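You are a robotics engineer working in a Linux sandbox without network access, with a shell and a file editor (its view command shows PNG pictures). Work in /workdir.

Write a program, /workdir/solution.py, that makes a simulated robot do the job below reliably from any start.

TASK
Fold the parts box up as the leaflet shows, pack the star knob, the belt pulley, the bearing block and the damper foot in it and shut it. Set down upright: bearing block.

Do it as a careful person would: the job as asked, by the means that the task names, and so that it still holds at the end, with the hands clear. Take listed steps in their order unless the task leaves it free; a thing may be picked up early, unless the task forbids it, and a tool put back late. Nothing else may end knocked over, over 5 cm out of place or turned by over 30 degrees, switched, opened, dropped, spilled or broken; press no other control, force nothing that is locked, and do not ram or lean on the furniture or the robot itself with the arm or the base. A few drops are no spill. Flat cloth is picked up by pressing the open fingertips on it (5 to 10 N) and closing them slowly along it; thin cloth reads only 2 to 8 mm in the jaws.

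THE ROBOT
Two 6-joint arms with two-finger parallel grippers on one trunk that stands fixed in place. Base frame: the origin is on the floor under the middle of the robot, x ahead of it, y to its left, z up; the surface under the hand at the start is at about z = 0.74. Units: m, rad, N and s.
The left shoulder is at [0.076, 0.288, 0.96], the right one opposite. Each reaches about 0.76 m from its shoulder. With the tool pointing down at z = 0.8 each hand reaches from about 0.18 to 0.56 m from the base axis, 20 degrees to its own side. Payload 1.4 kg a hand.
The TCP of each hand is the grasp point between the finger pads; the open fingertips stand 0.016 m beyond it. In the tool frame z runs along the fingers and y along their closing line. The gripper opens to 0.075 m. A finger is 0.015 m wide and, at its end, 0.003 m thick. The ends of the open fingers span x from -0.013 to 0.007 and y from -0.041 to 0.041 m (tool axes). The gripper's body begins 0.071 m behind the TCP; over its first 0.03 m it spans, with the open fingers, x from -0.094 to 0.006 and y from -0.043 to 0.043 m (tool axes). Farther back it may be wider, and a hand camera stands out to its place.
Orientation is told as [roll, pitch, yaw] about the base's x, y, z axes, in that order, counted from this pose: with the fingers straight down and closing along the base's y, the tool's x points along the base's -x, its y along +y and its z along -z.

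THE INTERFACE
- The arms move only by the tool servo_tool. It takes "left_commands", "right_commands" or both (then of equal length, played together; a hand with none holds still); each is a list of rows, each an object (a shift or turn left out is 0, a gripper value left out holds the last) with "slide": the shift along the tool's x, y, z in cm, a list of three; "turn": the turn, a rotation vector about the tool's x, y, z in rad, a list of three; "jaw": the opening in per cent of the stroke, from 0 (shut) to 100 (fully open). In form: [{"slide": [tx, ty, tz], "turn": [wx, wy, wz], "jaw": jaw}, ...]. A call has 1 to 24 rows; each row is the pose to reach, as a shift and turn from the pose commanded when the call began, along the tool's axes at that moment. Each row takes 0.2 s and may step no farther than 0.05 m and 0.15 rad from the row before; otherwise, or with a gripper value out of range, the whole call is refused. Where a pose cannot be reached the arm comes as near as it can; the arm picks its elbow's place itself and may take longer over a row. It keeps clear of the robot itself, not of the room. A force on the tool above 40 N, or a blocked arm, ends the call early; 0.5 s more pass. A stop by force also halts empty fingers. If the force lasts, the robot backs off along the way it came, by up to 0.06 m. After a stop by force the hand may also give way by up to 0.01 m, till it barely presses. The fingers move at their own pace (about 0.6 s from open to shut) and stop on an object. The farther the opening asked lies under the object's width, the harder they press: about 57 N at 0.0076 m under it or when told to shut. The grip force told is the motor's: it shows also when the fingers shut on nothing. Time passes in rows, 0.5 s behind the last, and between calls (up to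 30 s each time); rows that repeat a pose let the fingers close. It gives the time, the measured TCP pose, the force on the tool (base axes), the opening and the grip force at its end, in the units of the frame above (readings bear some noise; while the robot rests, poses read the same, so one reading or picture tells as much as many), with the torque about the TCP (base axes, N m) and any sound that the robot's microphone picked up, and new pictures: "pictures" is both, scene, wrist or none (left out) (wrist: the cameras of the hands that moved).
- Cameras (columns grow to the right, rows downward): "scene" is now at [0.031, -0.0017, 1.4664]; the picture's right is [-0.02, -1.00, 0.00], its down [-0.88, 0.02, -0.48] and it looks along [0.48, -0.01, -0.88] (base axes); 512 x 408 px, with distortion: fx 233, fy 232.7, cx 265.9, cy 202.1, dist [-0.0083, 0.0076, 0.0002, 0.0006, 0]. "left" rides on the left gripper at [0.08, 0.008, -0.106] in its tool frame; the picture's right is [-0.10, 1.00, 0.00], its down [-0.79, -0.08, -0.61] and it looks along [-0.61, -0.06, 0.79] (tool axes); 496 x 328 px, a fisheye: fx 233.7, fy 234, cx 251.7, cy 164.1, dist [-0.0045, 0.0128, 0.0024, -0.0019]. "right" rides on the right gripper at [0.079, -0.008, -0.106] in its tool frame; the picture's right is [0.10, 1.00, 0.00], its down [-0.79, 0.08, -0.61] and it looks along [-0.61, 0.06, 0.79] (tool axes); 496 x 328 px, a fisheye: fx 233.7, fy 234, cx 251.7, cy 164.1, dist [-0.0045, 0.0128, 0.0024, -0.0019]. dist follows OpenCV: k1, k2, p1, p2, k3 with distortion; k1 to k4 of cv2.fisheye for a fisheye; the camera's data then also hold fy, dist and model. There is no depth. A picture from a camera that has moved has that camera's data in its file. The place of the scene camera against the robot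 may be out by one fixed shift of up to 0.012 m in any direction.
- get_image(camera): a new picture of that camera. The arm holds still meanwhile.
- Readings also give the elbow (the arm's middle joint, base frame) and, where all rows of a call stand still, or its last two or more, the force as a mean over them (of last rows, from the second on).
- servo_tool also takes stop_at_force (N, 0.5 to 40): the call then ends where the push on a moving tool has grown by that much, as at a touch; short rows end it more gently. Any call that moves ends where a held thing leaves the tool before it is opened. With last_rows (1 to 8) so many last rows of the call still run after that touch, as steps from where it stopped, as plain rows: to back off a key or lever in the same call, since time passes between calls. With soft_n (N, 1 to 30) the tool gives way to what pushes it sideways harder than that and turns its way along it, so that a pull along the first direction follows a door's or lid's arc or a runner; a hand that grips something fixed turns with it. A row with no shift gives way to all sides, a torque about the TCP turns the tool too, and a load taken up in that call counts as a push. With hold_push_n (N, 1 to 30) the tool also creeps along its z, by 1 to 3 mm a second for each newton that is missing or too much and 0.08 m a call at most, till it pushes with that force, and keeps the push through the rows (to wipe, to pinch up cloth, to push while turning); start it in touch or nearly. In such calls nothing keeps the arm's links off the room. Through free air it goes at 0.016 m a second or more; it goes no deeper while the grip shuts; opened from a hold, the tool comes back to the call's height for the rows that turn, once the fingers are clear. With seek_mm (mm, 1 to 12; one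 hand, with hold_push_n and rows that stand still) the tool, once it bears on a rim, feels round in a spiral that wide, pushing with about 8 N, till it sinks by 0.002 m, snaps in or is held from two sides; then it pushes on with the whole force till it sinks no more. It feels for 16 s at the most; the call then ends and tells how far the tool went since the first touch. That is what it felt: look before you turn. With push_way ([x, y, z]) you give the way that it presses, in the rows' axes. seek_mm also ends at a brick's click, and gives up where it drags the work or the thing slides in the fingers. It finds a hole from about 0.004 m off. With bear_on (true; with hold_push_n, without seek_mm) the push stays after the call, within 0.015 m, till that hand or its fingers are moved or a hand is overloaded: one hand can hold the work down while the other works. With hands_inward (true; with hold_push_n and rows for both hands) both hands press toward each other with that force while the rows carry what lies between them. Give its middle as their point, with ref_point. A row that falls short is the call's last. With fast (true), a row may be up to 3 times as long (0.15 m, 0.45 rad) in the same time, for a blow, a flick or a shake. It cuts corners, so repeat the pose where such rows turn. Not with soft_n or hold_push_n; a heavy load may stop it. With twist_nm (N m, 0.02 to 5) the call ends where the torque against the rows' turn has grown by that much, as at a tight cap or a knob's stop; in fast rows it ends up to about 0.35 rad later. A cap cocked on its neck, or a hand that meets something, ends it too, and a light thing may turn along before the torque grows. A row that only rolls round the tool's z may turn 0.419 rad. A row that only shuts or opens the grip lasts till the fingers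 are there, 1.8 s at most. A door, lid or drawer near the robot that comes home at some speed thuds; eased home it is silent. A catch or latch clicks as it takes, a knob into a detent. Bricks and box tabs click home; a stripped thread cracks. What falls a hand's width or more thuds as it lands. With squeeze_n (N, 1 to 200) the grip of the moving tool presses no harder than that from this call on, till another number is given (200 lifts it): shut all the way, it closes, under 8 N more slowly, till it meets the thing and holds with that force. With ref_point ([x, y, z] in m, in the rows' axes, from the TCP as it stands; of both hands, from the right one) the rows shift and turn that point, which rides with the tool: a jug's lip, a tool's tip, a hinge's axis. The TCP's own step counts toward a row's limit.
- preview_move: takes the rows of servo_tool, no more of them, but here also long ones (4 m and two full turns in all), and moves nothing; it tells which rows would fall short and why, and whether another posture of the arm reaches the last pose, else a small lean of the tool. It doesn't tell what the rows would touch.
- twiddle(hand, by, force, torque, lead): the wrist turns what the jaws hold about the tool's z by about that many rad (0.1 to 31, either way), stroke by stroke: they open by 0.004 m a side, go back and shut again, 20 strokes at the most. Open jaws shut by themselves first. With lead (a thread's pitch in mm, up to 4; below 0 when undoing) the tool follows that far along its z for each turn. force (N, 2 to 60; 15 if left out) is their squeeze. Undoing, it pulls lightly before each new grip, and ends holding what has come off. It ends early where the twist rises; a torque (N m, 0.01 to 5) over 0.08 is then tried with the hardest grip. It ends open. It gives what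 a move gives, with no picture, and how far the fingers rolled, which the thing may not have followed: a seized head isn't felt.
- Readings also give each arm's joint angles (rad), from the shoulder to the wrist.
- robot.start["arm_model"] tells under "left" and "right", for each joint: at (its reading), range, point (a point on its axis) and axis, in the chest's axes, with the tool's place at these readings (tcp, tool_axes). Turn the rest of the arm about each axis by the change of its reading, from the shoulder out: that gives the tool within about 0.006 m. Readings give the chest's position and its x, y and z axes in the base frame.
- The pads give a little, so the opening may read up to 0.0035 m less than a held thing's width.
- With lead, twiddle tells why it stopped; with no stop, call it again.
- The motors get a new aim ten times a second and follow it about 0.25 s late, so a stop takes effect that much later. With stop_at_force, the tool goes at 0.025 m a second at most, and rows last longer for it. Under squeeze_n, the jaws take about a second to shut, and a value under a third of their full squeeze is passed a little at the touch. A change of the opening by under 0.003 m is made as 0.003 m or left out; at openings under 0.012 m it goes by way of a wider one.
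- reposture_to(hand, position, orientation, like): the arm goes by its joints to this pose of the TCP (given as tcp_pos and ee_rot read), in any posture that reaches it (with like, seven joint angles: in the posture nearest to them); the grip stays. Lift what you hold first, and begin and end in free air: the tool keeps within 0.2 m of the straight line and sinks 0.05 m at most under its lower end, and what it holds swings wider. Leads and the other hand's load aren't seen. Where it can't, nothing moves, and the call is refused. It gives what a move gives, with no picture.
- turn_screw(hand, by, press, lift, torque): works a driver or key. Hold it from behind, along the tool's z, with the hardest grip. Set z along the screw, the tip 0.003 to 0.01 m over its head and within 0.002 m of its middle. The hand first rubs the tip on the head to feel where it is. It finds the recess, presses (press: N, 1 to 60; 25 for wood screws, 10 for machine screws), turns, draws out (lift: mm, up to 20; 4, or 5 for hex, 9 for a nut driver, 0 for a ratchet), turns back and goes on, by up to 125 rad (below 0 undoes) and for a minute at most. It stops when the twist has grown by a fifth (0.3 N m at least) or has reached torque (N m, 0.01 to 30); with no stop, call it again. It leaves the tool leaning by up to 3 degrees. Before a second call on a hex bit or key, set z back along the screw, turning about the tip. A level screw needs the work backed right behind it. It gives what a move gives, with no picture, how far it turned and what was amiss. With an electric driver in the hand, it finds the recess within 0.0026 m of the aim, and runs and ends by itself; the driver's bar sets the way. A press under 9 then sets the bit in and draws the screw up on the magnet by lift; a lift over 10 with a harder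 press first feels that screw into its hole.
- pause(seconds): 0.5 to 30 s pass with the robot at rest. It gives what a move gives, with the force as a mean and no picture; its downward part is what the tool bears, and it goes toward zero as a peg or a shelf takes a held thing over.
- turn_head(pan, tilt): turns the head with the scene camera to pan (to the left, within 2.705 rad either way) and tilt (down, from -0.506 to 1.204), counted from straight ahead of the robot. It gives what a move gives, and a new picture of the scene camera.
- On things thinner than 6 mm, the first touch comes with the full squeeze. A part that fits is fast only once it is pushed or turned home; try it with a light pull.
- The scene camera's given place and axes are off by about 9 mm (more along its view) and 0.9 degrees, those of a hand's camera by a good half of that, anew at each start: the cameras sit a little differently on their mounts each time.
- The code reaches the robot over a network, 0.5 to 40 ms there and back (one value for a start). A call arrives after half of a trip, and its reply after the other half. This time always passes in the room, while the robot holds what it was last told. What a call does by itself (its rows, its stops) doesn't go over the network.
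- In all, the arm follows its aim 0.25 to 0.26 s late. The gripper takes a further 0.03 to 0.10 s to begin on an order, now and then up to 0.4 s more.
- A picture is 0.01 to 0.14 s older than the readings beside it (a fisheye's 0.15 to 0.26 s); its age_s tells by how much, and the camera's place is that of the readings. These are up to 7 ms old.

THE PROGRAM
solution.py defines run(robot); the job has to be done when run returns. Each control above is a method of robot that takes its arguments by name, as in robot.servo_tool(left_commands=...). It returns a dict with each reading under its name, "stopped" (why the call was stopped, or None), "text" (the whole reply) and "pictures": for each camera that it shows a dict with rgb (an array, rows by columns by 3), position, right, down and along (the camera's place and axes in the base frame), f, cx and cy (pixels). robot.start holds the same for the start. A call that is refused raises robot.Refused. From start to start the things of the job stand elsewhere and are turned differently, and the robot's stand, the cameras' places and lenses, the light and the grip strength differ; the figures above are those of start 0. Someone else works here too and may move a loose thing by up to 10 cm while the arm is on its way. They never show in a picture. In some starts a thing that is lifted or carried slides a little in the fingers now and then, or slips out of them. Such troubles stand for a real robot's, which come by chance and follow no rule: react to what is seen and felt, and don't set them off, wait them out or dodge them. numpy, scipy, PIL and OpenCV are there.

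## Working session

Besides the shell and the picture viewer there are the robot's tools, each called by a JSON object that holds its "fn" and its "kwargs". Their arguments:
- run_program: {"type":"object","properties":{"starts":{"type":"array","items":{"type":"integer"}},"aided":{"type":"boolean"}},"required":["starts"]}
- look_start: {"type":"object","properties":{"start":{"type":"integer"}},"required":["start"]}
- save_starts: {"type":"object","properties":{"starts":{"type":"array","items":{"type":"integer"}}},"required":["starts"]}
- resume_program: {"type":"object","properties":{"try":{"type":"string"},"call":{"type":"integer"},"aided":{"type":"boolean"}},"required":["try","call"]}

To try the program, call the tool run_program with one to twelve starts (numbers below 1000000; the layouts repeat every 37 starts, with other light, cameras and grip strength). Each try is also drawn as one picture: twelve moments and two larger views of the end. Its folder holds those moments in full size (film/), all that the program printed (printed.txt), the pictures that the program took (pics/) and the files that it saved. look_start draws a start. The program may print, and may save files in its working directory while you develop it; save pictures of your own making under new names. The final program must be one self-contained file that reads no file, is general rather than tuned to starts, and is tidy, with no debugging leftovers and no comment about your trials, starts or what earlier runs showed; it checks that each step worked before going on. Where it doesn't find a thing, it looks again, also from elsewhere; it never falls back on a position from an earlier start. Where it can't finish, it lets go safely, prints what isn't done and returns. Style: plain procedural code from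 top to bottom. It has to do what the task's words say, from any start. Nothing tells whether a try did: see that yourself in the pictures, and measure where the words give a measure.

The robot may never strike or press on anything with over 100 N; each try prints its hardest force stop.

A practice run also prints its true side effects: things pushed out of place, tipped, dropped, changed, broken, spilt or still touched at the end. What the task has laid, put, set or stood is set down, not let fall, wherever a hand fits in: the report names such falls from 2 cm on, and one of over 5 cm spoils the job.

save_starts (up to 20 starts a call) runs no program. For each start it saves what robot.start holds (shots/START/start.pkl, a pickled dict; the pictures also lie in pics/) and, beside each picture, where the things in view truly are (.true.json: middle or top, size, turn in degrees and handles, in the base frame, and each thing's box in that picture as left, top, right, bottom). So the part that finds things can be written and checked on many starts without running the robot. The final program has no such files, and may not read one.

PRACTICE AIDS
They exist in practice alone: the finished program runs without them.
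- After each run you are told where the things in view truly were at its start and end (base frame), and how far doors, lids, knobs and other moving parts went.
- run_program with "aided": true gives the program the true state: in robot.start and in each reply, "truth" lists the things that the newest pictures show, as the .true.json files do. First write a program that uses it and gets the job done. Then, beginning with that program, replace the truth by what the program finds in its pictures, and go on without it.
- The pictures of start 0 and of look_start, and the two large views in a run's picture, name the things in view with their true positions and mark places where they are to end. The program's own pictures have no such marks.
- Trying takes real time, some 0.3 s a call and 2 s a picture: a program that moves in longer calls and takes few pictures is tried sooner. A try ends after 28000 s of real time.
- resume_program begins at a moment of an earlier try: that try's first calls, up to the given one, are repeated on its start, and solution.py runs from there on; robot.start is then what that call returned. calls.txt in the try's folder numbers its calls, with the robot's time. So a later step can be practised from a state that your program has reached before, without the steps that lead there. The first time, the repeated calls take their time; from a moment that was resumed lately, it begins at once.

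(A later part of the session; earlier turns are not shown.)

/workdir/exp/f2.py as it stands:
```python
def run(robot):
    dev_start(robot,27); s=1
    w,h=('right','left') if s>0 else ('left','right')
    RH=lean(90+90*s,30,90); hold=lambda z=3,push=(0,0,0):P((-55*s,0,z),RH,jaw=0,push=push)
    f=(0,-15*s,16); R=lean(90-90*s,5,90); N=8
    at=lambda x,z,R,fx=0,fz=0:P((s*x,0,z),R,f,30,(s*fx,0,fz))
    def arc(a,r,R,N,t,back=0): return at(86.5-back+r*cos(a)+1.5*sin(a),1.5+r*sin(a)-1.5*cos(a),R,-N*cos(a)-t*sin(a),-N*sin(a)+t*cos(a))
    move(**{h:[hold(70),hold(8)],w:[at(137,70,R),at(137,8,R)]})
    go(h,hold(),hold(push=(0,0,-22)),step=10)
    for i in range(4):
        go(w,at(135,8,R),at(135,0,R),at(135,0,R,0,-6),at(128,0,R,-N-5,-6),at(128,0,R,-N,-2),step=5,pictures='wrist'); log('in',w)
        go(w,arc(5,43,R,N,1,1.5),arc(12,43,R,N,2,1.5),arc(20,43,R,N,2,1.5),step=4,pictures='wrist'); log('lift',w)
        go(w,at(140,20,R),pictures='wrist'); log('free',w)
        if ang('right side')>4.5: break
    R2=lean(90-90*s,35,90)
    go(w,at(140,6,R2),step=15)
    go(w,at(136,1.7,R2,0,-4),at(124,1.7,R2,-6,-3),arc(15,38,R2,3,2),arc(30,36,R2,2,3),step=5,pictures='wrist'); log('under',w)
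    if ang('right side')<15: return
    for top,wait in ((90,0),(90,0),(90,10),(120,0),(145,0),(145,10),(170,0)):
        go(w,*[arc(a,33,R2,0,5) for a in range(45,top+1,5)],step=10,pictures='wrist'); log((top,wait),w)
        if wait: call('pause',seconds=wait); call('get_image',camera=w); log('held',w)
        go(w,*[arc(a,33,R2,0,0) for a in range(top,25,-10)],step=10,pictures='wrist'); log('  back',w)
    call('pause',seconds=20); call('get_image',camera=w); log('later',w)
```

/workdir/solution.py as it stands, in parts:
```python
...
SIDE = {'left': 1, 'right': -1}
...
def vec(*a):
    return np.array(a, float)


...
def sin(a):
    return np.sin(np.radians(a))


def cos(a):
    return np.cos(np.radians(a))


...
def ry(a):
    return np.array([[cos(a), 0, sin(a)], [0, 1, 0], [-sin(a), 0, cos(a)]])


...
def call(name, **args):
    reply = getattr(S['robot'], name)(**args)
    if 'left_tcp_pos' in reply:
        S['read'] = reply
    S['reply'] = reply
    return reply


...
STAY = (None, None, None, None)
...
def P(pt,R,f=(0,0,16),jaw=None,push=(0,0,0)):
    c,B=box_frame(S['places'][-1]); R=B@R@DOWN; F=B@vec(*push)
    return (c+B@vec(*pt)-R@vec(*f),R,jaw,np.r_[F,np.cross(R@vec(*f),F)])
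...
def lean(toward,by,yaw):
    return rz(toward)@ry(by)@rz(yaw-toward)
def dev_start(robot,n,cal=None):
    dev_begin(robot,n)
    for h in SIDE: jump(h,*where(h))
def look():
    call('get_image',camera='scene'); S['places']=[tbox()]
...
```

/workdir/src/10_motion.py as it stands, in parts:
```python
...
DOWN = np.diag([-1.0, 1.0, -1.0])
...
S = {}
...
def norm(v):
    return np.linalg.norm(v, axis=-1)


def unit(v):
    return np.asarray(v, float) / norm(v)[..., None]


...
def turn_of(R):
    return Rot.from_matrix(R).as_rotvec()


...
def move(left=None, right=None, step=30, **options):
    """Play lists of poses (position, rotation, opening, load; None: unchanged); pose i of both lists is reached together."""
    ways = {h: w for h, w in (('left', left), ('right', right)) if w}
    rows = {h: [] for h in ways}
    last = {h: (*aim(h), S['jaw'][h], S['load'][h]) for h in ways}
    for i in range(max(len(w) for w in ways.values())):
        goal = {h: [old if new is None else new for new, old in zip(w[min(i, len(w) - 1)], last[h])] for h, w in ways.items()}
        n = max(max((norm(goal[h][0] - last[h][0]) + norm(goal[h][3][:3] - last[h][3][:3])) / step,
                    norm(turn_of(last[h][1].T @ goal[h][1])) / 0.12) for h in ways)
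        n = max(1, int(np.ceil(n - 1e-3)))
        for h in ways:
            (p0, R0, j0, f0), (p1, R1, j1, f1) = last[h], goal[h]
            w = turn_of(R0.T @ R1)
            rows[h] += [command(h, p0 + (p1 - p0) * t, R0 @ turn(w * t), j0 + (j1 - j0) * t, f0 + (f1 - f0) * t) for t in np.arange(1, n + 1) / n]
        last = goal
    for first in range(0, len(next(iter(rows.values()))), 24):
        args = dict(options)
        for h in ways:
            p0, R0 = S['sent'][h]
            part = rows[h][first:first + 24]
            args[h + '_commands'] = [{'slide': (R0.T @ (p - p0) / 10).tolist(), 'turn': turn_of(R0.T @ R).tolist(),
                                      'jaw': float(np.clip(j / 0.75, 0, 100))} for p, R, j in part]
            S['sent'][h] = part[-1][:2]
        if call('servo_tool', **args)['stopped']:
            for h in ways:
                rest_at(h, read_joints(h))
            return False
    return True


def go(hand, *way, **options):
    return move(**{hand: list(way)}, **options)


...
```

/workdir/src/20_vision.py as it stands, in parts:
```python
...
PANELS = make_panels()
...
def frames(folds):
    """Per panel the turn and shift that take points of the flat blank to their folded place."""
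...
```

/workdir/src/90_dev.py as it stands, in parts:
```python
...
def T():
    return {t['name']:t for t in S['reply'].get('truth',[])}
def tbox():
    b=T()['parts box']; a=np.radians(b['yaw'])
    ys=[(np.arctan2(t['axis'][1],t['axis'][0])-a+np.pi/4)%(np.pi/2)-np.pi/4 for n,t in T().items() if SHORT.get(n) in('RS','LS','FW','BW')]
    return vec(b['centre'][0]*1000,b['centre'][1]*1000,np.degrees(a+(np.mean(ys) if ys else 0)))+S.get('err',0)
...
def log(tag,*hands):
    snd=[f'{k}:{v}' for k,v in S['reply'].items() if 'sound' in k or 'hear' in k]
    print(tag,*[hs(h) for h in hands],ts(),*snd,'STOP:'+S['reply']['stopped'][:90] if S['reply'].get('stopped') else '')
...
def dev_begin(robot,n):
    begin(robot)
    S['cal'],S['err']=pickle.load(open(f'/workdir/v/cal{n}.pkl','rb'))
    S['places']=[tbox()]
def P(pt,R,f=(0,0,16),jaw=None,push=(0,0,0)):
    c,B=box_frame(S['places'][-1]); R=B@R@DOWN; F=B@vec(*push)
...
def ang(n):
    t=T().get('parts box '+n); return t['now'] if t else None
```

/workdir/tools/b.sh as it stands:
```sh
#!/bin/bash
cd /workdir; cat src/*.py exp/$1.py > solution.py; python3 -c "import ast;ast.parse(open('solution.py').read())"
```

{"fn": "run_program", "kwargs": {"starts": [27], "aided": true}}

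```text
start 27: the program ran to its end; ended at 33 s after 18 calls; force stops 0; side effects: order box is still touched; picture: runs/020_start27/film.png
truly, at the start (base frame, m): parts box middle [0.356, 0.091, 0.741], turned -85.0 degrees; star knob middle [0.448, -0.259, 0.756], turned 90.0 degrees; parts box inside top [0.357, 0.091, 0.743], turned -85.0 degrees; belt pulley middle [0.448, -0.187, 0.755], turned 90.0 degrees; bearing block middle [0.35, -0.259, 0.758], turned 180.0 degrees; damper foot middle [0.35, -0.187, 0.756], turned 90.0 degrees; parts box front wall middle [0.263, 0.083, 0.741], turned to -0.0 degrees (shut 90.0, open 0.0); parts box wall top middle [0.238, 0.08, 0.741], turned to -0.0 degrees (shut 90.0, open 0.0); parts box inner wall middle [0.214, 0.078, 0.741], turned to -0.0 degrees (shut 90.0, open 0.0); parts box right front ear middle [0.271, -0.025, 0.741], turned to -0.0 degrees (shut 90.0, open 0.0); parts box right side middle [0.366, -0.016, 0.741], turned to 0.0 degrees (shut 90.0, open 0.0); parts box left front ear middle [0.251, 0.19, 0.741], turned to -0.0 degrees (shut 90.0, open 0.0); parts box left side middle [0.346, 0.199, 0.741], turned to 0.0 degrees (shut 90.0, open 0.0); parts box back wall middle [0.448, 0.1, 0.741], turned to -0.0 degrees (shut 90.0, open 0.0); parts box right back ear middle [0.458, -0.008, 0.741], turned to 0.0 degrees (shut 90.0, open 0.0); order tray middle [0.398, -0.223, 0.747], turned 90.0 degrees
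truly, at the end (base frame, m): parts box middle [0.355, 0.091, 0.741], turned -85.0 degrees; star knob middle [0.448, -0.259, 0.756], turned 90.0 degrees; parts box inside top [0.357, 0.091, 0.743], turned -85.0 degrees; belt pulley middle [0.448, -0.187, 0.755], turned 90.0 degrees; bearing block middle [0.35, -0.259, 0.758], turned 180.0 degrees; damper foot middle [0.35, -0.187, 0.756], turned 90.0 degrees; parts box right side middle [0.365, -0.017, 0.741], turned to -0.0 degrees (shut 90.0, open 0.0); parts box left side middle [0.346, 0.199, 0.742], turned to 0.0 degrees (shut 90.0, open 0.0); parts box right back ear middle [0.458, -0.008, 0.742], turned to 0.0 degrees (shut 90.0, open 0.0); parts box left back ear middle [0.438, 0.207, 0.742], turned to 0.0 degrees (shut 90.0, open 0.0); parts box left front ear middle [0.251, 0.19, 0.742], turned to -0.0 degrees (shut 90.0, open 0.0); parts box right front ear middle [0.27, -0.025, 0.742], turned to 0.0 degrees (shut 90.0, open 0.0); parts box front wall middle [0.263, 0.083, 0.742], turned to 0.0 degrees (shut 90.0, open 0.0); parts box back wall middle [0.448, 0.1, 0.742], turned to 0.0 degrees (shut 90.0, open 0.0); parts box wall top middle [0.238, 0.08, 0.742], turned to -0.0 degrees (shut 90.0, open 0.0); parts box inner wall middle [0.213, 0.078, 0.742], turned to -0.0 degrees (shut 90.0, open 0.0)
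truly, parts that move: parts box front wall turns from 90 (shut) to 0 (open) degrees: -0 at the start, -0 to -0 on the way, 0 at the end; parts box wall top turns from 90 (shut) to 0 (open) degrees: -0 at the start, -0 to -0 on the way, -0 at the end; parts box inner wall turns from 90 (shut) to 0 (open) degrees: -0 at the start, -0 to -0 on the way, -0 at the end; parts box right front ear turns from 90 (shut) to 0 (open) degrees: -0 at the start, -0 to -0 on the way, 0 at the end; parts box right side turns from 90 (shut) to 0 (open) degrees: 0 at the start, 0 to 0.4 on the way, -0 at the end; parts box left front ear turns from 90 (shut) to 0 (open) degrees: -0 at the start, -0 to -0 on the way, -0 at the end; parts box left side turns from 90 (shut) to 0 (open) degrees: 0 at the start, 0 to 0 on the way, 0 at the end; parts box back wall turns from 90 (shut) to 0 (open) degrees: -0 at the start, -0 to -0 on the way, 0 at the end
in r e[-1.2  0.5  0.4] F[5 2 4] g31 [356 91 -85]  
lift r e[-19.    5.1   3.2] F[-2  3 -2] g30 [356 91 -85]  
free r e[-0.8 -1.5 -0.6] F[ 0  0 -1] g30 [356 91 -85]  
in r e[-1.  -0.3  0.4] F[5 2 4] g31 [356 91 -85]  
lift r e[-18.8   4.1   2.4] F[-1  1 -1] g30 [356 91 -85]  
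free r e[-2.1 -0.6 -0.2] F[-2  2 -2] g30 [356 91 -85]  
in r e[-1.5 -0.1  0.3] F[7 0 3] g31 [356 91 -85]  
lift r e[-18.4   4.6   2.8] F[-1  3 -1] g30 [356 91 -85]  
free r e[-1.2 -1.   0.4] F[ 0 -2  0] g30 [356 91 -85]  
in r e[-1.1 -0.3  0.6] F[4 3 3] g31 [356 91 -85]  
lift r e[-18.6   4.5   3.6] F[ 0  2 -1] g30 [356 91 -85]  
free r e[-1.5 -1.   0.1] F[-2  2 -1] g30 [356 91 -85]  
under r e[-4.7  2.9  2.8] F[ 1  1 -2] g30 [355 91 -85]
```

```bash
cd /workdir && python - <<'E'
s=open('exp/f2.py').read()
a=s.index("    for i in range(4):"); b=s.index("    R2=")
s=s[:a]+'''    for N in (18,22,26):
        go(w,at(135,8,R),at(135,0,R),at(135,0,R,0,-6),at(128,0,R,-10,-6),step=5)
        move(**{h:[hold(push=(s*N*.6,0,-28))],w:[at(128,0,R,-N,-5)]},step=5,pictures='wrist'); log('in',w)
        for a in (3,12,20,30):
            go(w,arc(a,43,R,N,min(3,a*.3),1.5),step=4,pictures='wrist'); log(('lift',a),w)
        move(**{h:[hold(push=(0,0,-22))],w:[at(140,25,R)]},pictures='wrist'); log('free',w)
        if ang('right side')>4.5: break
'''+s[b:]
open('exp/f2.py','w').write(s)
E
tools/b.sh f2
```

```text
(no output)
```

{"fn": "run_program", "kwargs": {"starts": [27], "aided": true}}

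```text
start 27: the program ran to its end; ended at 108 s after 34 calls; force stops 0; side effects: order box is still touched; order box right side is still touched; picture: runs/021_start27/film.png
truly, at the start (base frame, m): parts box middle [0.356, 0.091, 0.741], turned -85.0 degrees; star knob middle [0.448, -0.259, 0.756], turned 90.0 degrees; parts box inside top [0.357, 0.091, 0.743], turned -85.0 degrees; belt pulley middle [0.448, -0.187, 0.755], turned 90.0 degrees; bearing block middle [0.35, -0.259, 0.758], turned 180.0 degrees; damper foot middle [0.35, -0.187, 0.756], turned 90.0 degrees; parts box front wall middle [0.263, 0.083, 0.741], turned to -0.0 degrees (shut 90.0, open 0.0); parts box wall top middle [0.238, 0.08, 0.741], turned to -0.0 degrees (shut 90.0, open 0.0); parts box inner wall middle [0.214, 0.078, 0.741], turned to -0.0 degrees (shut 90.0, open 0.0); parts box right front ear middle [0.271, -0.025, 0.741], turned to -0.0 degrees (shut 90.0, open 0.0); parts box right side middle [0.366, -0.016, 0.741], turned to 0.0 degrees (shut 90.0, open 0.0); parts box left front ear middle [0.251, 0.19, 0.741], turned to -0.0 degrees (shut 90.0, open 0.0); parts box left side middle [0.346, 0.199, 0.741], turned to 0.0 degrees (shut 90.0, open 0.0); parts box back wall middle [0.448, 0.1, 0.741], turned to -0.0 degrees (shut 90.0, open 0.0); parts box right back ear middle [0.458, -0.008, 0.741], turned to 0.0 degrees (shut 90.0, open 0.0); order tray middle [0.398, -0.223, 0.747], turned 90.0 degrees
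truly, at the end (base frame, m): parts box middle [0.355, 0.09, 0.741], turned -85.0 degrees; star knob middle [0.448, -0.259, 0.756], turned 90.0 degrees; parts box inside top [0.357, 0.09, 0.743], turned -85.0 degrees; belt pulley middle [0.448, -0.187, 0.755], turned 90.0 degrees; bearing block middle [0.35, -0.259, 0.758], turned 180.0 degrees; damper foot middle [0.35, -0.187, 0.756], turned 90.0 degrees; parts box right side middle [0.363, 0.001, 0.763], turned to 80.4 degrees (shut 90.0, open 0.0); parts box left side middle [0.346, 0.198, 0.742], turned to 0.0 degrees (shut 90.0, open 0.0); parts box right back ear middle [0.453, -0.004, 0.76], turned to -31.3 degrees (shut 90.0, open 0.0); parts box right front ear middle [0.273, -0.021, 0.76], turned to -31.0 degrees (shut 90.0, open 0.0); parts box left back ear middle [0.438, 0.206, 0.742], turned to 0.0 degrees (shut 90.0, open 0.0); parts box left front ear middle [0.251, 0.189, 0.742], turned to -0.0 degrees (shut 90.0, open 0.0); parts box front wall middle [0.262, 0.082, 0.742], turned to 0.0 degrees (shut 90.0, open 0.0); parts box back wall middle [0.448, 0.099, 0.741], turned to 0.0 degrees (shut 90.0, open 0.0); parts box wall top middle [0.237, 0.08, 0.742], turned to -0.0 degrees (shut 90.0, open 0.0); parts box inner wall middle [0.213, 0.078, 0.742], turned to -0.0 degrees (shut 90.0, open 0.0)
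truly, parts that move: parts box front wall turns from 90 (shut) to 0 (open) degrees: -0 at the start, -0 to -0 on the way, 0 at the end; parts box wall top turns from 90 (shut) to 0 (open) degrees: -0 at the start, -0 to -0 on the way, -0 at the end; parts box inner wall turns from 90 (shut) to 0 (open) degrees: -0 at the start, -0 to -0 on the way, -0 at the end; parts box right front ear turns from 90 (shut) to 0 (open) degrees: -0 at the start, -46.2 to -0 on the way, -31 at the end; parts box right side turns from 90 (shut) to 0 (open) degrees: 0 at the start, 0 to 152.3 on the way, 80.4 at the end; parts box left front ear turns from 90 (shut) to 0 (open) degrees: -0 at the start, -0 to -0 on the way, -0 at the end; parts box left side turns from 90 (shut) to 0 (open) degrees: 0 at the start, 0 to 0 on the way, 0 at the end; parts box back wall turns from 90 (shut) to 0 (open) degrees: -0 at the start, -0 to -0 on the way, 0 at the end
in r e[-3.8  0.4  0.7] F[14  0  2] g31 [356 91 -85] RS1 
('lift', 3) r e[-4.3  1.   0.8] F[12  1 -1] g31 [356 91 -85] RS2 
('lift', 12) r e[-4.2  1.2  0.8] F[12  2 -2] g31 [356 91 -85] RS11 
('lift', 20) r e[-3.4  1.  -1.7] F[12  0 -4] g31 [356 91 -85] RS15 
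('lift', 30) r e[-1.6  1.2 -3.2] F[ 9  2 -2] g31 [356 91 -85] RS23 
free r e[-0.3  0.1  0.4] F[ 2 -2  1] g30 [356 91 -85] RS6 
under r e[ 3.5  1.  -2.6] F[ 4  0 -5] g31 [356 91 -85] RS24 
(90, 0) r e[ 5.4  1.  -3.4] F[ 7 -2  2] g30 [356 91 -85] RS75 
  back r e[ 0.8 -0.4 -0.6] F[0 1 1] g30 [355 91 -85] RS37 
(90, 0) r e[ 2.3 -0.6 -1.5] F[ 6 -2  2] g30 [355 91 -85] RS82 
  back r e[ 0.7 -0.4 -0. ] F[ 0 -1  1] g30 [355 91 -85] RS40 
(90, 10) r e[ 1.7 -0.4 -0.8] F[ 5 -4  2] g30 [355 91 -85] RS84 
held r e[ 1.2 -0.4 -0.7] F[ 4 -2  3] g30 [355 91 -85] RS85 
  back r e[ 0.9 -0.4 -0.6] F[ 0 -1  2] g30 [355 91 -85] RS49 
(120, 0) r e[ 0.7  0.2 -1.4] F[2 2 3] g30 [355 91 -85] RS118 
  back r e[ 0.9 -0.9 -0.4] F[1 0 1] g30 [355 91 -85] RS59 
(145, 0) r e[ 2.3 -0.2  1.6] F[ 6  0 10] g30 [355 91 -85] RS138 RFE-6 RBE-6 
  back r e[ 0.7 -1.2 -0.1] F[ 1 -2  1] g30 [355 91 -85] RS71 RFE-1 RBE-1 
(145, 10) r e[0.  0.9 2.6] F[ 7  0 10] g30 [355 91 -85] RS139 RFE-9 RBE-9 
held r e[-0.5  0.9  2. ] F[5 1 7] g30 [355 91 -85] RS142 RFE-15 RBE-15 
  back r e[ 0.4 -0.2  0.5] F[0 0 3] g30 [355 91 -85] RS80 RFE-1 RBE-1 
(170, 0) r e[1.4 0.  8. ] F[ 9  2 19] g30 [355 91 -85] RS152 RFE-46 RBE-46 
  back r e[-1.7 -0.2  1.7] F[0 1 3] g30 [355 91 -85] RS80 RFE-31 RBE-31 
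later r e[-1.8 -0.5  1.4] F[-1 -1  2] g30 [355 90 -85] RS80 RFE-31 RBE-31
```

```bash
cd /workdir
python - <<'E'
s=open('exp/f2.py').read()
s=s.replace("((90,0),(90,0),(90,10),(120,0),(145,0),(145,10),(170,0))","((130,0),(130,5),(130,10),(130,15),(130,30),(130,30),(130,30))").replace("range(top,25,-10)","range(top,55,-10)")
open('exp/f2.py','w').write(s)
E
tools/b.sh f2
```

```text
(no output)
```

{"fn": "run_program", "kwargs": {"starts": [27], "aided": true}}

```text
start 27: the program ran to its end; ended at 209 s after 41 calls; force stops 0; side effects: order box is still touched; picture: runs/022_start27/film.png
truly, at the start (base frame, m): parts box middle [0.356, 0.091, 0.741], turned -85.0 degrees; star knob middle [0.448, -0.259, 0.756], turned 90.0 degrees; parts box inside top [0.357, 0.091, 0.743], turned -85.0 degrees; belt pulley middle [0.448, -0.187, 0.755], turned 90.0 degrees; bearing block middle [0.35, -0.259, 0.758], turned 180.0 degrees; damper foot middle [0.35, -0.187, 0.756], turned 90.0 degrees; parts box front wall middle [0.263, 0.083, 0.741], turned to -0.0 degrees (shut 90.0, open 0.0); parts box wall top middle [0.238, 0.08, 0.741], turned to -0.0 degrees (shut 90.0, open 0.0); parts box inner wall middle [0.214, 0.078, 0.741], turned to -0.0 degrees (shut 90.0, open 0.0); parts box right front ear middle [0.271, -0.025, 0.741], turned to -0.0 degrees (shut 90.0, open 0.0); parts box right side middle [0.366, -0.016, 0.741], turned to 0.0 degrees (shut 90.0, open 0.0); parts box left front ear middle [0.251, 0.19, 0.741], turned to -0.0 degrees (shut 90.0, open 0.0); parts box left side middle [0.346, 0.199, 0.741], turned to 0.0 degrees (shut 90.0, open 0.0); parts box back wall middle [0.448, 0.1, 0.741], turned to -0.0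 degrees (shut 90.0, open 0.0); parts box right back ear middle [0.458, -0.008, 0.741], turned to 0.0 degrees (shut 90.0, open 0.0); order tray middle [0.398, -0.223, 0.747], turned 90.0 degrees
truly, at the end (base frame, m): parts box middle [0.355, 0.09, 0.741], turned -85.0 degrees; star knob middle [0.448, -0.259, 0.756], turned 90.0 degrees; parts box inside top [0.357, 0.09, 0.743], turned -85.0 degrees; belt pulley middle [0.448, -0.187, 0.755], turned 90.0 degrees; bearing block middle [0.35, -0.259, 0.758], turned 180.0 degrees; damper foot middle [0.35, -0.187, 0.756], turned 90.0 degrees; parts box right side middle [0.363, 0.0, 0.763], turned to 79.9 degrees (shut 90.0, open 0.0); parts box left side middle [0.345, 0.197, 0.742], turned to 0.0 degrees (shut 90.0, open 0.0); parts box right back ear middle [0.455, 0.008, 0.763], turned to -0.5 degrees (shut 90.0, open 0.0); parts box right front ear middle [0.268, -0.009, 0.763], turned to -0.5 degrees (shut 90.0, open 0.0); parts box left back ear middle [0.438, 0.205, 0.742], turned to 0.0 degrees (shut 90.0, open 0.0); parts box left front ear middle [0.25, 0.189, 0.742], turned to -0.0 degrees (shut 90.0, open 0.0); parts box front wall middle [0.262, 0.081, 0.742], turned to 0.0 degrees (shut 90.0, open 0.0); parts box back wall middle [0.448, 0.098, 0.741], turned to 0.0 degrees (shut 90.0, open 0.0); parts box wall top middle [0.237, 0.079, 0.742], turned to -0.0 degrees (shut 90.0, open 0.0); parts box inner wall middle [0.213, 0.077, 0.741], turned to -0.0 degrees (shut 90.0, open 0.0)
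truly, parts that move: parts box front wall turns from 90 (shut) to 0 (open) degrees: -0 at the start, -0 to -0 on the way, 0 at the end; parts box wall top turns from 90 (shut) to 0 (open) degrees: -0 at the start, -0 to -0 on the way, -0 at the end; parts box inner wall turns from 90 (shut) to 0 (open) degrees: -0 at the start, -0 to -0 on the way, -0 at the end; parts box right front ear turns from 90 (shut) to 0 (open) degrees: -0 at the start, -0.5 to -0 on the way, -0.5 at the end; parts box right side turns from 90 (shut) to 0 (open) degrees: 0 at the start, 0 to 134.4 on the way, 79.9 at the end; parts box left front ear turns from 90 (shut) to 0 (open) degrees: -0 at the start, -0 to -0 on the way, -0 at the end; parts box left side turns from 90 (shut) to 0 (open) degrees: 0 at the start, 0 to 0 on the way, 0 at the end; parts box back wall turns from 90 (shut) to 0 (open) degrees: -0 at the start, -0 to -0 on the way, 0 at the end
in r e[-3.7  0.8  0.7] F[11  3  4] g31 [356 91 -85] RS1 
('lift', 3) r e[-4.3  1.2  1.3] F[13 -1 -2] g31 [356 91 -85] RS3 
('lift', 12) r e[-3.9  1.3 -0. ] F[13  1 -3] g31 [356 91 -85] RS10 
('lift', 20) r e[-3.7  1.5  0. ] F[12 -3 -2] g31 [356 91 -85] RS18 
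('lift', 30) r e[-1.8  1.3 -3.1] F[ 8  4 -2] g31 [356 91 -85] RS23 
free r e[-0.7  1.   0.3] F[-2  3 -1] g30 [356 91 -85] RS5 
under r e[ 3.7  0.8 -3.8] F[ 4  0 -4] g31 [356 91 -85] RS22 
(130, 0) r e[ 2.6 -0.  -2.7] F[ 5 -3  4] g30 [355 91 -85] RS126 
  back r e[ 0.5 -0.7 -0.3] F[-2  3 -1] g30 [355 91 -85] RS64 
(130, 5) r e[-0.7  0.3 -0. ] F[ 3 -1  4] g30 [355 91 -85] RS130 
held r e[-0.9  0.2 -0. ] F[ 3 -1  4] g30 [355 91 -85] RS130 
  back r e[ 0.6 -0.4 -0.5] F[ 0  1 -1] g30 [355 91 -85] RS76 
(130, 10) r e[-2.2  0.9  1.1] F[ 2 -3  3] g30 [355 91 -85] RS131 
held r e[-2.4  0.9  0.9] F[3 0 3] g30 [355 91 -85] RS132 
  back r e[0.4 1.6 0.9] F[ 1 -2  0] g30 [355 91 -85] RS78 
(130, 15) r e[-2.4  0.9  0.4] F[ 4 -2  4] g30 [355 91 -85] RS133 
held r e[-2.7  0.9  0.1] F[2 0 3] g30 [355 90 -85] RS134 
  back r e[ 0.6  0.1 -1. ] F[-1  1  0] g30 [355 90 -85] RS80 
(130, 30) r e[-2.7  1.3  0.7] F[ 4 -3  2] g30 [355 90 -85] RS133 
held r e[-3.1  1.4  0.3] F[2 0 2] g30 [355 90 -85] RS134 
  back r e[ 0.6 -0.8 -0.4] F[-1  0  0] g30 [355 90 -85] RS80 
(130, 30) r e[-1.8  1.2  0.7] F[ 2 -1  4] g30 [355 90 -85] RS132 
held r e[-2.7  1.4  0.2] F[ 1 -1  3] g30 [355 90 -85] RS134 
  back r e[-0.1 -0.1  0.3] F[-2  1 -1] g30 [355 90 -85] RS80 
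(130, 30) r e[-2.3  1.3  0.4] F[ 3 -4  4] g30 [355 90 -85] RS133 
held r e[-2.7  1.5  0.2] F[3 0 2] g30 [355 90 -85] RS134 
  back r e[ 1.2  0.1 -0.7] F[-1  2 -1] g30 [355 90 -85] RS80 RFE-0 RBE-0 
later r e[ 1.3  0.1 -0.2] F[-2  1 -1] g30 [355 90 -85] RS80 RFE-0 RBE-0
```

```bash
cd /workdir
cat > exp/g0.py <<'E'
def holder(h,x,y,by=25,toward=None,yaw=90):
    R=lean(90+90*SIDE[h] if toward is None else toward,by,yaw)
    return lambda z=3,push=(0,0,0):P((x,y,z),R,jaw=0,push=push)
def side(s):
    w,h=('right','left') if s>0 else ('left','right'); name=w+' side'
    hold=holder(h,-45*s,0,28)
    f=(0,-15*s,16); R=lean(90-90*s,5,90)
    at=lambda x,z,R,fx=0,fz=0:P((s*x,0,z),R,f,30,(s*fx,0,fz))
    def arc(a,r,R,N,t,back=0): return at(86.5-back+r*cos(a)+1.5*sin(a),1.5+r*sin(a)-1.5*cos(a),R,-N*cos(a)-t*sin(a),-N*sin(a)+t*cos(a))
    move(**{h:[hold(80),hold(8)],w:[at(135,80,R),at(135,8,R)]})
    go(h,hold(),hold(push=(0,0,-22)),step=10)
    for N in (18,22,26):
        go(w,at(135,8,R),at(135,0,R),at(135,0,R,0,-6),at(128,0,R,-10,-6),step=5)
        move(**{h:[hold(push=(s*N*.6,0,-28))],w:[at(128,0,R,-N,-5),*[arc(a,43,R,N,min(3,a*.3),1.5) for a in (3,12,20,28)],STAY,STAY,STAY]},step=4,pictures='wrist'); log('lift',w)
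        move(**{h:[hold(push=(0,0,-22))],w:[arc(24,43,R,0,0),at(140,20,R)]},pictures='wrist'); log('free',w)
        if ang(name)>4.5: break
    R2=lean(90-90*s,35,90)
    go(w,at(140,6,R2),step=15)
    go(w,at(136,1.7,R2,0,-4),at(124,1.7,R2,-6,-3),arc(15,38,R2,3,2),arc(30,36,R2,2,3),step=5)
    go(w,*[arc(a,33,R2,0,5) for a in range(45,141,5)],step=10,pictures='wrist'); log('over',w)
    call('pause',seconds=6)
    go(w,*[arc(a,33,R2,0,0) for a in range(140,65,-10)],at(125,70,R2),step=10)
    go(h,hold(),hold(80)); look(); log('side done')
def ear(s,e,top=145):
    w,h=('right','left') if s>0 else ('left','right')
    hold=holder(h,-40*s,-25*e,28); R=lean(90-90*s,20,90)
    def arc(a,r=36,z=20,t=1.5):
        d=vec(-sin(a),e*cos(a),0); n=vec(-cos(a),-e*sin(a),0)
        p=vec(0,0,z)+d*r-n*(1.5+4+3*abs(sin(a))); p=ry(9)@p+vec(86.5,68.2*e,1.5)
        return P(p*[s,1,1],R,jaw=0,push=n*t*[s,1,1])
    move(**{h:[hold(80),hold(8)],w:[arc(-20,z=80,t=0),arc(-20,t=0)]})
    go(h,hold(),hold(push=(0,0,-12)),step=10)
    go(w,*[arc(a) for a in range(-10,top+1,5)],step=10,pictures='wrist'); log('over',w)
    call('pause',seconds=6)
    go(w,*[arc(a,t=0) for a in range(top,60,-15)],arc(65,z=80,t=0),step=15)
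    go(h,hold(),hold(80)); look(); log('ear done')
E
cat > exp/g1.py <<'E'
def run(robot):
    dev_start(robot,32)
    side(-1); side(1); ear(-1,-1); ear(1,-1)
E
cat > tools/b.sh <<'E'
#!/bin/bash
cd /workdir; f=""; for x in "$@"; do f="$f exp/$x.py"; done; cat src/*.py $f > solution.py; python -m py_compile solution.py
E
tools/b.sh g0 g1
```

```text
(no output)
```

{"fn": "run_program", "kwargs": {"starts": [32], "aided": true}}

```text
start 32: the program crashed; ended at 12 s after 7 calls; force stops 0; side effects: order box is still touched; order box left side is still touched; picture: runs/023_start32/film.png
truly, at the start (base frame, m): parts box middle [0.428, 0.115, 0.741], turned -88.0 degrees; star knob middle [0.292, -0.097, 0.756], turned -109.0 degrees; parts box inside top [0.43, 0.115, 0.743], turned -88.0 degrees; belt pulley middle [0.269, -0.165, 0.755], turned -109.0 degrees; bearing block middle [0.385, -0.129, 0.758], turned -19.0 degrees; damper foot middle [0.362, -0.197, 0.756], turned -109.0 degrees; order tray middle [0.328, -0.147, 0.747], turned -109.0 degrees; parts box wall top middle [0.31, 0.111, 0.741], turned to -0.0 degrees (shut 90.0, open 0.0); parts box front wall middle [0.335, 0.112, 0.741], turned to -0.0 degrees (shut 90.0, open 0.0); parts box inner wall middle [0.285, 0.111, 0.741], turned to 0.0 degrees (shut 90.0, open 0.0); parts box right front ear middle [0.336, 0.004, 0.741], turned to -0.0 degrees (shut 90.0, open 0.0); parts box left front ear middle [0.33, 0.22, 0.741], turned to -0.0 degrees (shut 90.0, open 0.0); parts box right side middle [0.431, 0.007, 0.741], turned to 0.0 degrees (shut 90.0, open 0.0); parts box left side middle [0.425, 0.223, 0.741], turned to 0.0 degrees (shut 90.0, open 0.0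); parts box back wall middle [0.521, 0.117, 0.741], turned to -0.0 degrees (shut 90.0, open 0.0); parts box right back ear middle [0.523, 0.009, 0.741], turned to 0.0 degrees (shut 90.0, open 0.0)
truly, at the end (base frame, m): parts box middle [0.428, 0.115, 0.741], turned -88.0 degrees; star knob middle [0.292, -0.097, 0.756], turned -109.0 degrees; parts box inside top [0.43, 0.115, 0.743], turned -88.0 degrees; belt pulley middle [0.269, -0.165, 0.755], turned -109.0 degrees; bearing block middle [0.385, -0.129, 0.758], turned -19.0 degrees; damper foot middle [0.362, -0.197, 0.756], turned -109.0 degrees; parts box left side middle [0.425, 0.221, 0.751], turned to 24.9 degrees (shut 90.0, open 0.0); parts box right side middle [0.431, 0.006, 0.741], turned to 0.0 degrees (shut 90.0, open 0.0); parts box left back ear middle [0.517, 0.223, 0.751], turned to 0.0 degrees (shut 90.0, open 0.0); parts box left front ear middle [0.33, 0.218, 0.751], turned to 0.0 degrees (shut 90.0, open 0.0); parts box front wall middle [0.335, 0.112, 0.742], turned to -0.0 degrees (shut 90.0, open 0.0); parts box right front ear middle [0.335, 0.004, 0.742], turned to -0.0 degrees (shut 90.0, open 0.0); parts box right back ear middle [0.523, 0.009, 0.741], turned to 0.0 degrees (shut 90.0, open 0.0); parts box back wall middle [0.521, 0.117, 0.741], turned to 0.0 degrees (shut 90.0, open 0.0); parts box wall top middle [0.31, 0.111, 0.742], turned to -0.0 degrees (shut 90.0, open 0.0); parts box inner wall middle [0.285, 0.111, 0.742], turned to -0.0 degrees (shut 90.0, open 0.0)
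truly, parts that move: parts box wall top turns from 90 (shut) to 0 (open) degrees: -0 at the start, -0 to -0 on the way, -0 at the end; parts box front wall turns from 90 (shut) to 0 (open) degrees: -0 at the start, -0 to -0 on the way, -0 at the end; parts box inner wall turns from 90 (shut) to 0 (open) degrees: 0 at the start, 0 to 0 on the way, -0 at the end; parts box right front ear turns from 90 (shut) to 0 (open) degrees: -0 at the start, -0 to -0 on the way, -0 at the end; parts box left front ear turns from 90 (shut) to 0 (open) degrees: -0 at the start, -0 to -0 on the way, 0 at the end; parts box right side turns from 90 (shut) to 0 (open) degrees: 0 at the start, 0 to 0 on the way, 0 at the end; parts box left side turns from 90 (shut) to 0 (open) degrees: 0 at the start, 0 to 24.9 on the way, 24.9 at the end; parts box back wall turns from 90 (shut) to 0 (open) degrees: -0 at the start, -0 to -0 on the way, 0 at the end
lift l e[ 4.4  0.7 -3. ] F[-10   1  -2] g31 [428 115 -88] LS25 
Traceback (most recent call last):
  File "solution.py", line 659, in run
    side(-1); side(1); ear(-1,-1); ear(1,-1)
    ~~~~^^^^
  File "solution.py", line 635, in side
    move(**{h:[hold(push=(0,0,-22))],w:[arc(24,43,R,0,0),at(140,20,R)]},pictures='wrist'); log('free',w)
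    ~~~~^^^^^^^^^^^^^^^^^^^^^^^^^^^^^^^^^^^^^^^^^^^^^^^^^^^^^^^^^^^^^^^^^^^^^^^^^^^^^^^^^
  File "solution.py", line 204, in move
    if call('servo_tool', **args)['stopped']:
       ~~~~^^^^^^^^^^^^^^^^^^^^^^
  File "solution.py", line 120, in call
    reply = getattr(S['robot'], name)(**args)
Refused: row 1 steps farther than a row can; nothing moved
```

```bash
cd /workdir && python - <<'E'
s=open('src/10_motion.py').read()
old=s[s.index("        n = max(max((norm(goal"):s.index("        for h in ways:\n            (p0, R0, j0, f0)")]
new='''        n = 1
        for h in ways:
            (p0, R0, _, f0), (p1, R1, _, f1) = last[h], goal[h]
            far, angle, load = norm(p1 - p0), norm(turn_of(R0.T @ R1)), norm(f1[:3] - f0[:3])
            n = max(n, int(np.ceil(max(far / step, (far + 5 * load) / 42, (angle + 0.015 * load) / 0.125) - 1e-3)))
'''
s=s.replace(old,new)
open('src/10_motion.py','w').write(s)
E
tools/b.sh g0 g1
```

```text
(no output)
```

{"fn": "run_program", "kwargs": {"starts": [32], "aided": true}}

```text
start 32: the program ran to its end; ended at 104 s after 42 calls; force stops 0; side effects: none; picture: runs/024_start32/film.png
truly, at the start (base frame, m): parts box middle [0.428, 0.115, 0.741], turned -88.0 degrees; star knob middle [0.292, -0.097, 0.756], turned -109.0 degrees; parts box inside top [0.43, 0.115, 0.743], turned -88.0 degrees; belt pulley middle [0.269, -0.165, 0.755], turned -109.0 degrees; bearing block middle [0.385, -0.129, 0.758], turned -19.0 degrees; damper foot middle [0.362, -0.197, 0.756], turned -109.0 degrees; order tray middle [0.328, -0.147, 0.747], turned -109.0 degrees; parts box wall top middle [0.31, 0.111, 0.741], turned to -0.0 degrees (shut 90.0, open 0.0); parts box front wall middle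 [0.335, 0.112, 0.741], turned to -0.0 degrees (shut 90.0, open 0.0); parts box inner wall middle [0.285, 0.111, 0.741], turned to 0.0 degrees (shut 90.0, open 0.0); parts box right front ear middle [0.336, 0.004, 0.741], turned to -0.0 degrees (shut 90.0, open 0.0); parts box left front ear middle [0.33, 0.22, 0.741], turned to -0.0 degrees (shut 90.0, open 0.0); parts box right side middle [0.431, 0.007, 0.741], turned to 0.0 degrees (shut 90.0, open 0.0); parts box left side middle [0.425, 0.223, 0.741], turned to 0.0 degrees (shut 90.0, open 0.0); parts box back wall middle [0.521, 0.117, 0.741], turned to -0.0 degrees (shut 90.0, open 0.0); parts box right back ear middle [0.523, 0.009, 0.741], turned to 0.0 degrees (shut 90.0, open 0.0)
truly, at the end (base frame, m): parts box middle [0.421, 0.113, 0.742], turned -89.0 degrees; star knob middle [0.292, -0.097, 0.756], turned -109.0 degrees; parts box inside top [0.423, 0.113, 0.743], turned -89.0 degrees; belt pulley middle [0.269, -0.165, 0.755], turned -109.0 degrees; bearing block middle [0.385, -0.129, 0.758], turned -19.0 degrees; damper foot middle [0.362, -0.197, 0.756], turned -109.0 degrees; parts box right front ear middle [0.328, 0.024, 0.763], turned to 8.0 degrees (shut 90.0, open 0.0); parts box left side middle [0.419, 0.204, 0.763], turned to 78.9 degrees (shut 90.0, open 0.0); parts box left back ear middle [0.512, 0.206, 0.762], turned to -1.3 degrees (shut 90.0, open 0.0); parts box right side middle [0.423, 0.022, 0.763], turned to 78.8 degrees (shut 90.0, open 0.0); parts box back wall middle [0.514, 0.115, 0.742], turned to -0.0 degrees (shut 90.0, open 0.0); parts box front wall middle [0.328, 0.111, 0.742], turned to 0.0 degrees (shut 90.0, open 0.0); parts box wall top middle [0.303, 0.11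, 0.742], turned to -0.0 degrees (shut 90.0, open 0.0); parts box inner wall middle [0.279, 0.11, 0.742], turned to 1.4 degrees (shut 90.0, open 0.0); parts box left front ear middle [0.324, 0.197, 0.763], turned to 8.8 degrees (shut 90.0, open 0.0); parts box right back ear middle [0.516, 0.024, 0.762], turned to -1.3 degrees (shut 90.0, open 0.0)
truly, parts that move: parts box wall top turns from 90 (shut) to 0 (open) degrees: -0 at the start, -0 to 1.4 on the way, -0 at the end; parts box front wall turns from 90 (shut) to 0 (open) degrees: -0 at the start, -4.2 to -0 on the way, 0 at the end; parts box inner wall turns from 90 (shut) to 0 (open) degrees: 0 at the start, 0 to 1.8 on the way, 1.4 at the end; parts box right front ear turns from 90 (shut) to 0 (open) degrees: -0 at the start, -1.4 to 19.8 on the way, 8 at the end; parts box left front ear turns from 90 (shut) to 0 (open) degrees: -0 at the start, -1.7 to 21 on the way, 8.8 at the end; parts box right side turns from 90 (shut) to 0 (open) degrees: 0 at the start, 0 to 134.9 on the way, 78.8 at the end; parts box left side turns from 90 (shut) to 0 (open) degrees: 0 at the start, 0 to 135.2 on the way, 78.9 at the end; parts box back wall turns from 90 (shut) to 0 (open) degrees: -0 at the start, -0 to 1.1 on the way, -0 at the end
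lift l e[ 4.3  0.4 -3.6] F[-12   0  -2] g31 [428 115 -88] LS24 
free l e[ 0.2 -0.7  0. ] F[ 0  2 -3] g30 [428 115 -88] LS7 
over l e[ 0.1 -0.8 -1.2] F[-5  0  5] g30 [428 115 -88] LS134 
side done [428 115 -88] LS79 LFE-1 LBE-1 
lift r e[-5.4 -0.9 -1. ] F[7 3 1] g31 [428 115 -88] RS27 LS79 LFE-1 LBE-1 
free r e[ 0.2 -1.1  0.2] F[-4  4 -1] g30 [428 115 -88] RS10 LS79 LFE-1 LBE-1 
over r e[ 1.  -0.1 -2. ] F[ 5 -1  4] g30 [428 115 -88] RS134 LS79 LFE-1 LBE-1 
side done [427 114 -88] RS79 LS79 RFE-1 LFE-1 RBE-1 LBE-1 
over l e[-17.5 -24.   -0.4] F[-4 -8  0] g0 [431 114 -89 z742 t1] RS79 LS102 RFE-1 LFE21 RBE-1 LBE-1 FW-3 WT1 IW1 BW1 
ear done [425 108 -85] RS79 LS79 RFE-1 LFE9 RBE-1 LBE-1 IW1 
over r e[ 21.2 -23.2  -3.2] F[ 5 -7  1] g0 [429 108 -84] RS99 LS79 RFE19 LFE9 RBE-1 LBE-1 FW-1 WT1 IW1 
ear done [421 113 -89] RS79 LS79 RFE8 LFE9 RBE-1 LBE-1 IW1
```

```bash
cd /workdir
cat runs/024_start32/calls.txt | sed -n 22,30p
cat >> src/90_dev.py <<'E'
def finger_points(opening, which):
    h,u,v=[a.ravel() for a in np.meshgrid(np.arange(0,72,1.5),np.linspace(0,1,8),[0,1])]
    return np.vstack([np.stack([6-u*(13+h),s*(opening/2+v*(2.6+0.27*h)),16-h],1) for s in which])
def within(name,pts,slack=0):
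    o=np.array(PANELS[name][3],float)
    if name=='inner': o=o[[0,1,10,11]]
    way=unit(np.roll(o,-1,0)-o); d=pts[:,None,:2]-o
    return (way[:,0]*d[...,1]-way[:,1]*d[...,0]>-slack).all(1)
def against(name,folds,spot,R,opening=0,finger=0,push=0,off=0):
    Rp,t=frames(folds)[name]; f=vec(0,finger*opening/2,16)
    pts=(finger_points(opening,[finger] if finger else [-1,1])-f)@(R@DOWN).T@Rp+vec(*spot,0)
    depth=pts[within(name,pts),2].max()
    return P(t+Rp@vec(*spot,-depth-off),R,f,opening,Rp[:,2]*push)
E
python - <<'E'
s=open('/workdir/exp/g0.py').read()
s=s[:s.index('def ear')]+'''def ear(s,e,top=145):
    w,h=('right','left') if s>0 else ('left','right'); name=w+(' front ear' if e<0 else ' back ear')
    hold=holder(h,-40*s,-25*e,28)
    def arc(a,push=1,off=0,up=0):
        t=np.clip((a-50)/40,0,1)
        R=lean(90-s*(90+20+a*.3),30-8*t,90-35*s)
        p=against(name,{w+' side':82,name:a},(s*(96+20*t),e*(68.2+48-10*t)),R,push=push*min(5,1+a/30),off=off)
        return (p[0]+[0,0,up],*p[1:])
    move(**{h:[hold(80),hold(8)],w:[arc(0,0,12,70),arc(0,0,12)]})
    go(h,hold(),hold(push=(0,0,-15)),step=10)
    for a0,a1 in ((0,30),(35,60),(65,90),(95,120),(125,top)):
        go(w,*[arc(a) for a in range(a0,a1+1,5)],step=10,pictures='wrist'); log(a1,w)
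    call('pause',seconds=6)
    go(w,*[arc(a,0) for a in range(top,70,-15)],arc(70,0,0,60),step=15)
    go(h,hold(),hold(80)); look(); log('ear done')
'''
open('/workdir/exp/g0.py','w').write(s)
E
cat > exp/g1.py <<'E'
def run(robot):
    dev_start(robot,32); look()
    ear(-1,-1); ear(1,-1)
E
sed -i "s/    S\['places'\]=\[tbox()\]\ndef P/XX/" src/90_dev.py
python - <<'E'
s=open('/workdir/src/90_dev.py').read()
s=s.replace("""cal{n}.pkl','rb'))
    S['places']=[tbox()]""","""cal{n}.pkl','rb'))
    if 'parts box' not in T(): call('get_image',camera='scene')
    S['places']=[tbox()]""")
open('/workdir/src/90_dev.py','w').write(s)
E
tools/b.sh g0 g1
```

```text
22 49.4 s servo_tool
23 55.9 s pause
24 59.0 s servo_tool
25 60.8 s servo_tool
26 60.8 s get_image
27 62.9 s servo_tool
28 64.1 s servo_tool
29 69.4 s servo_tool
30 71.5 s servo_tool
```

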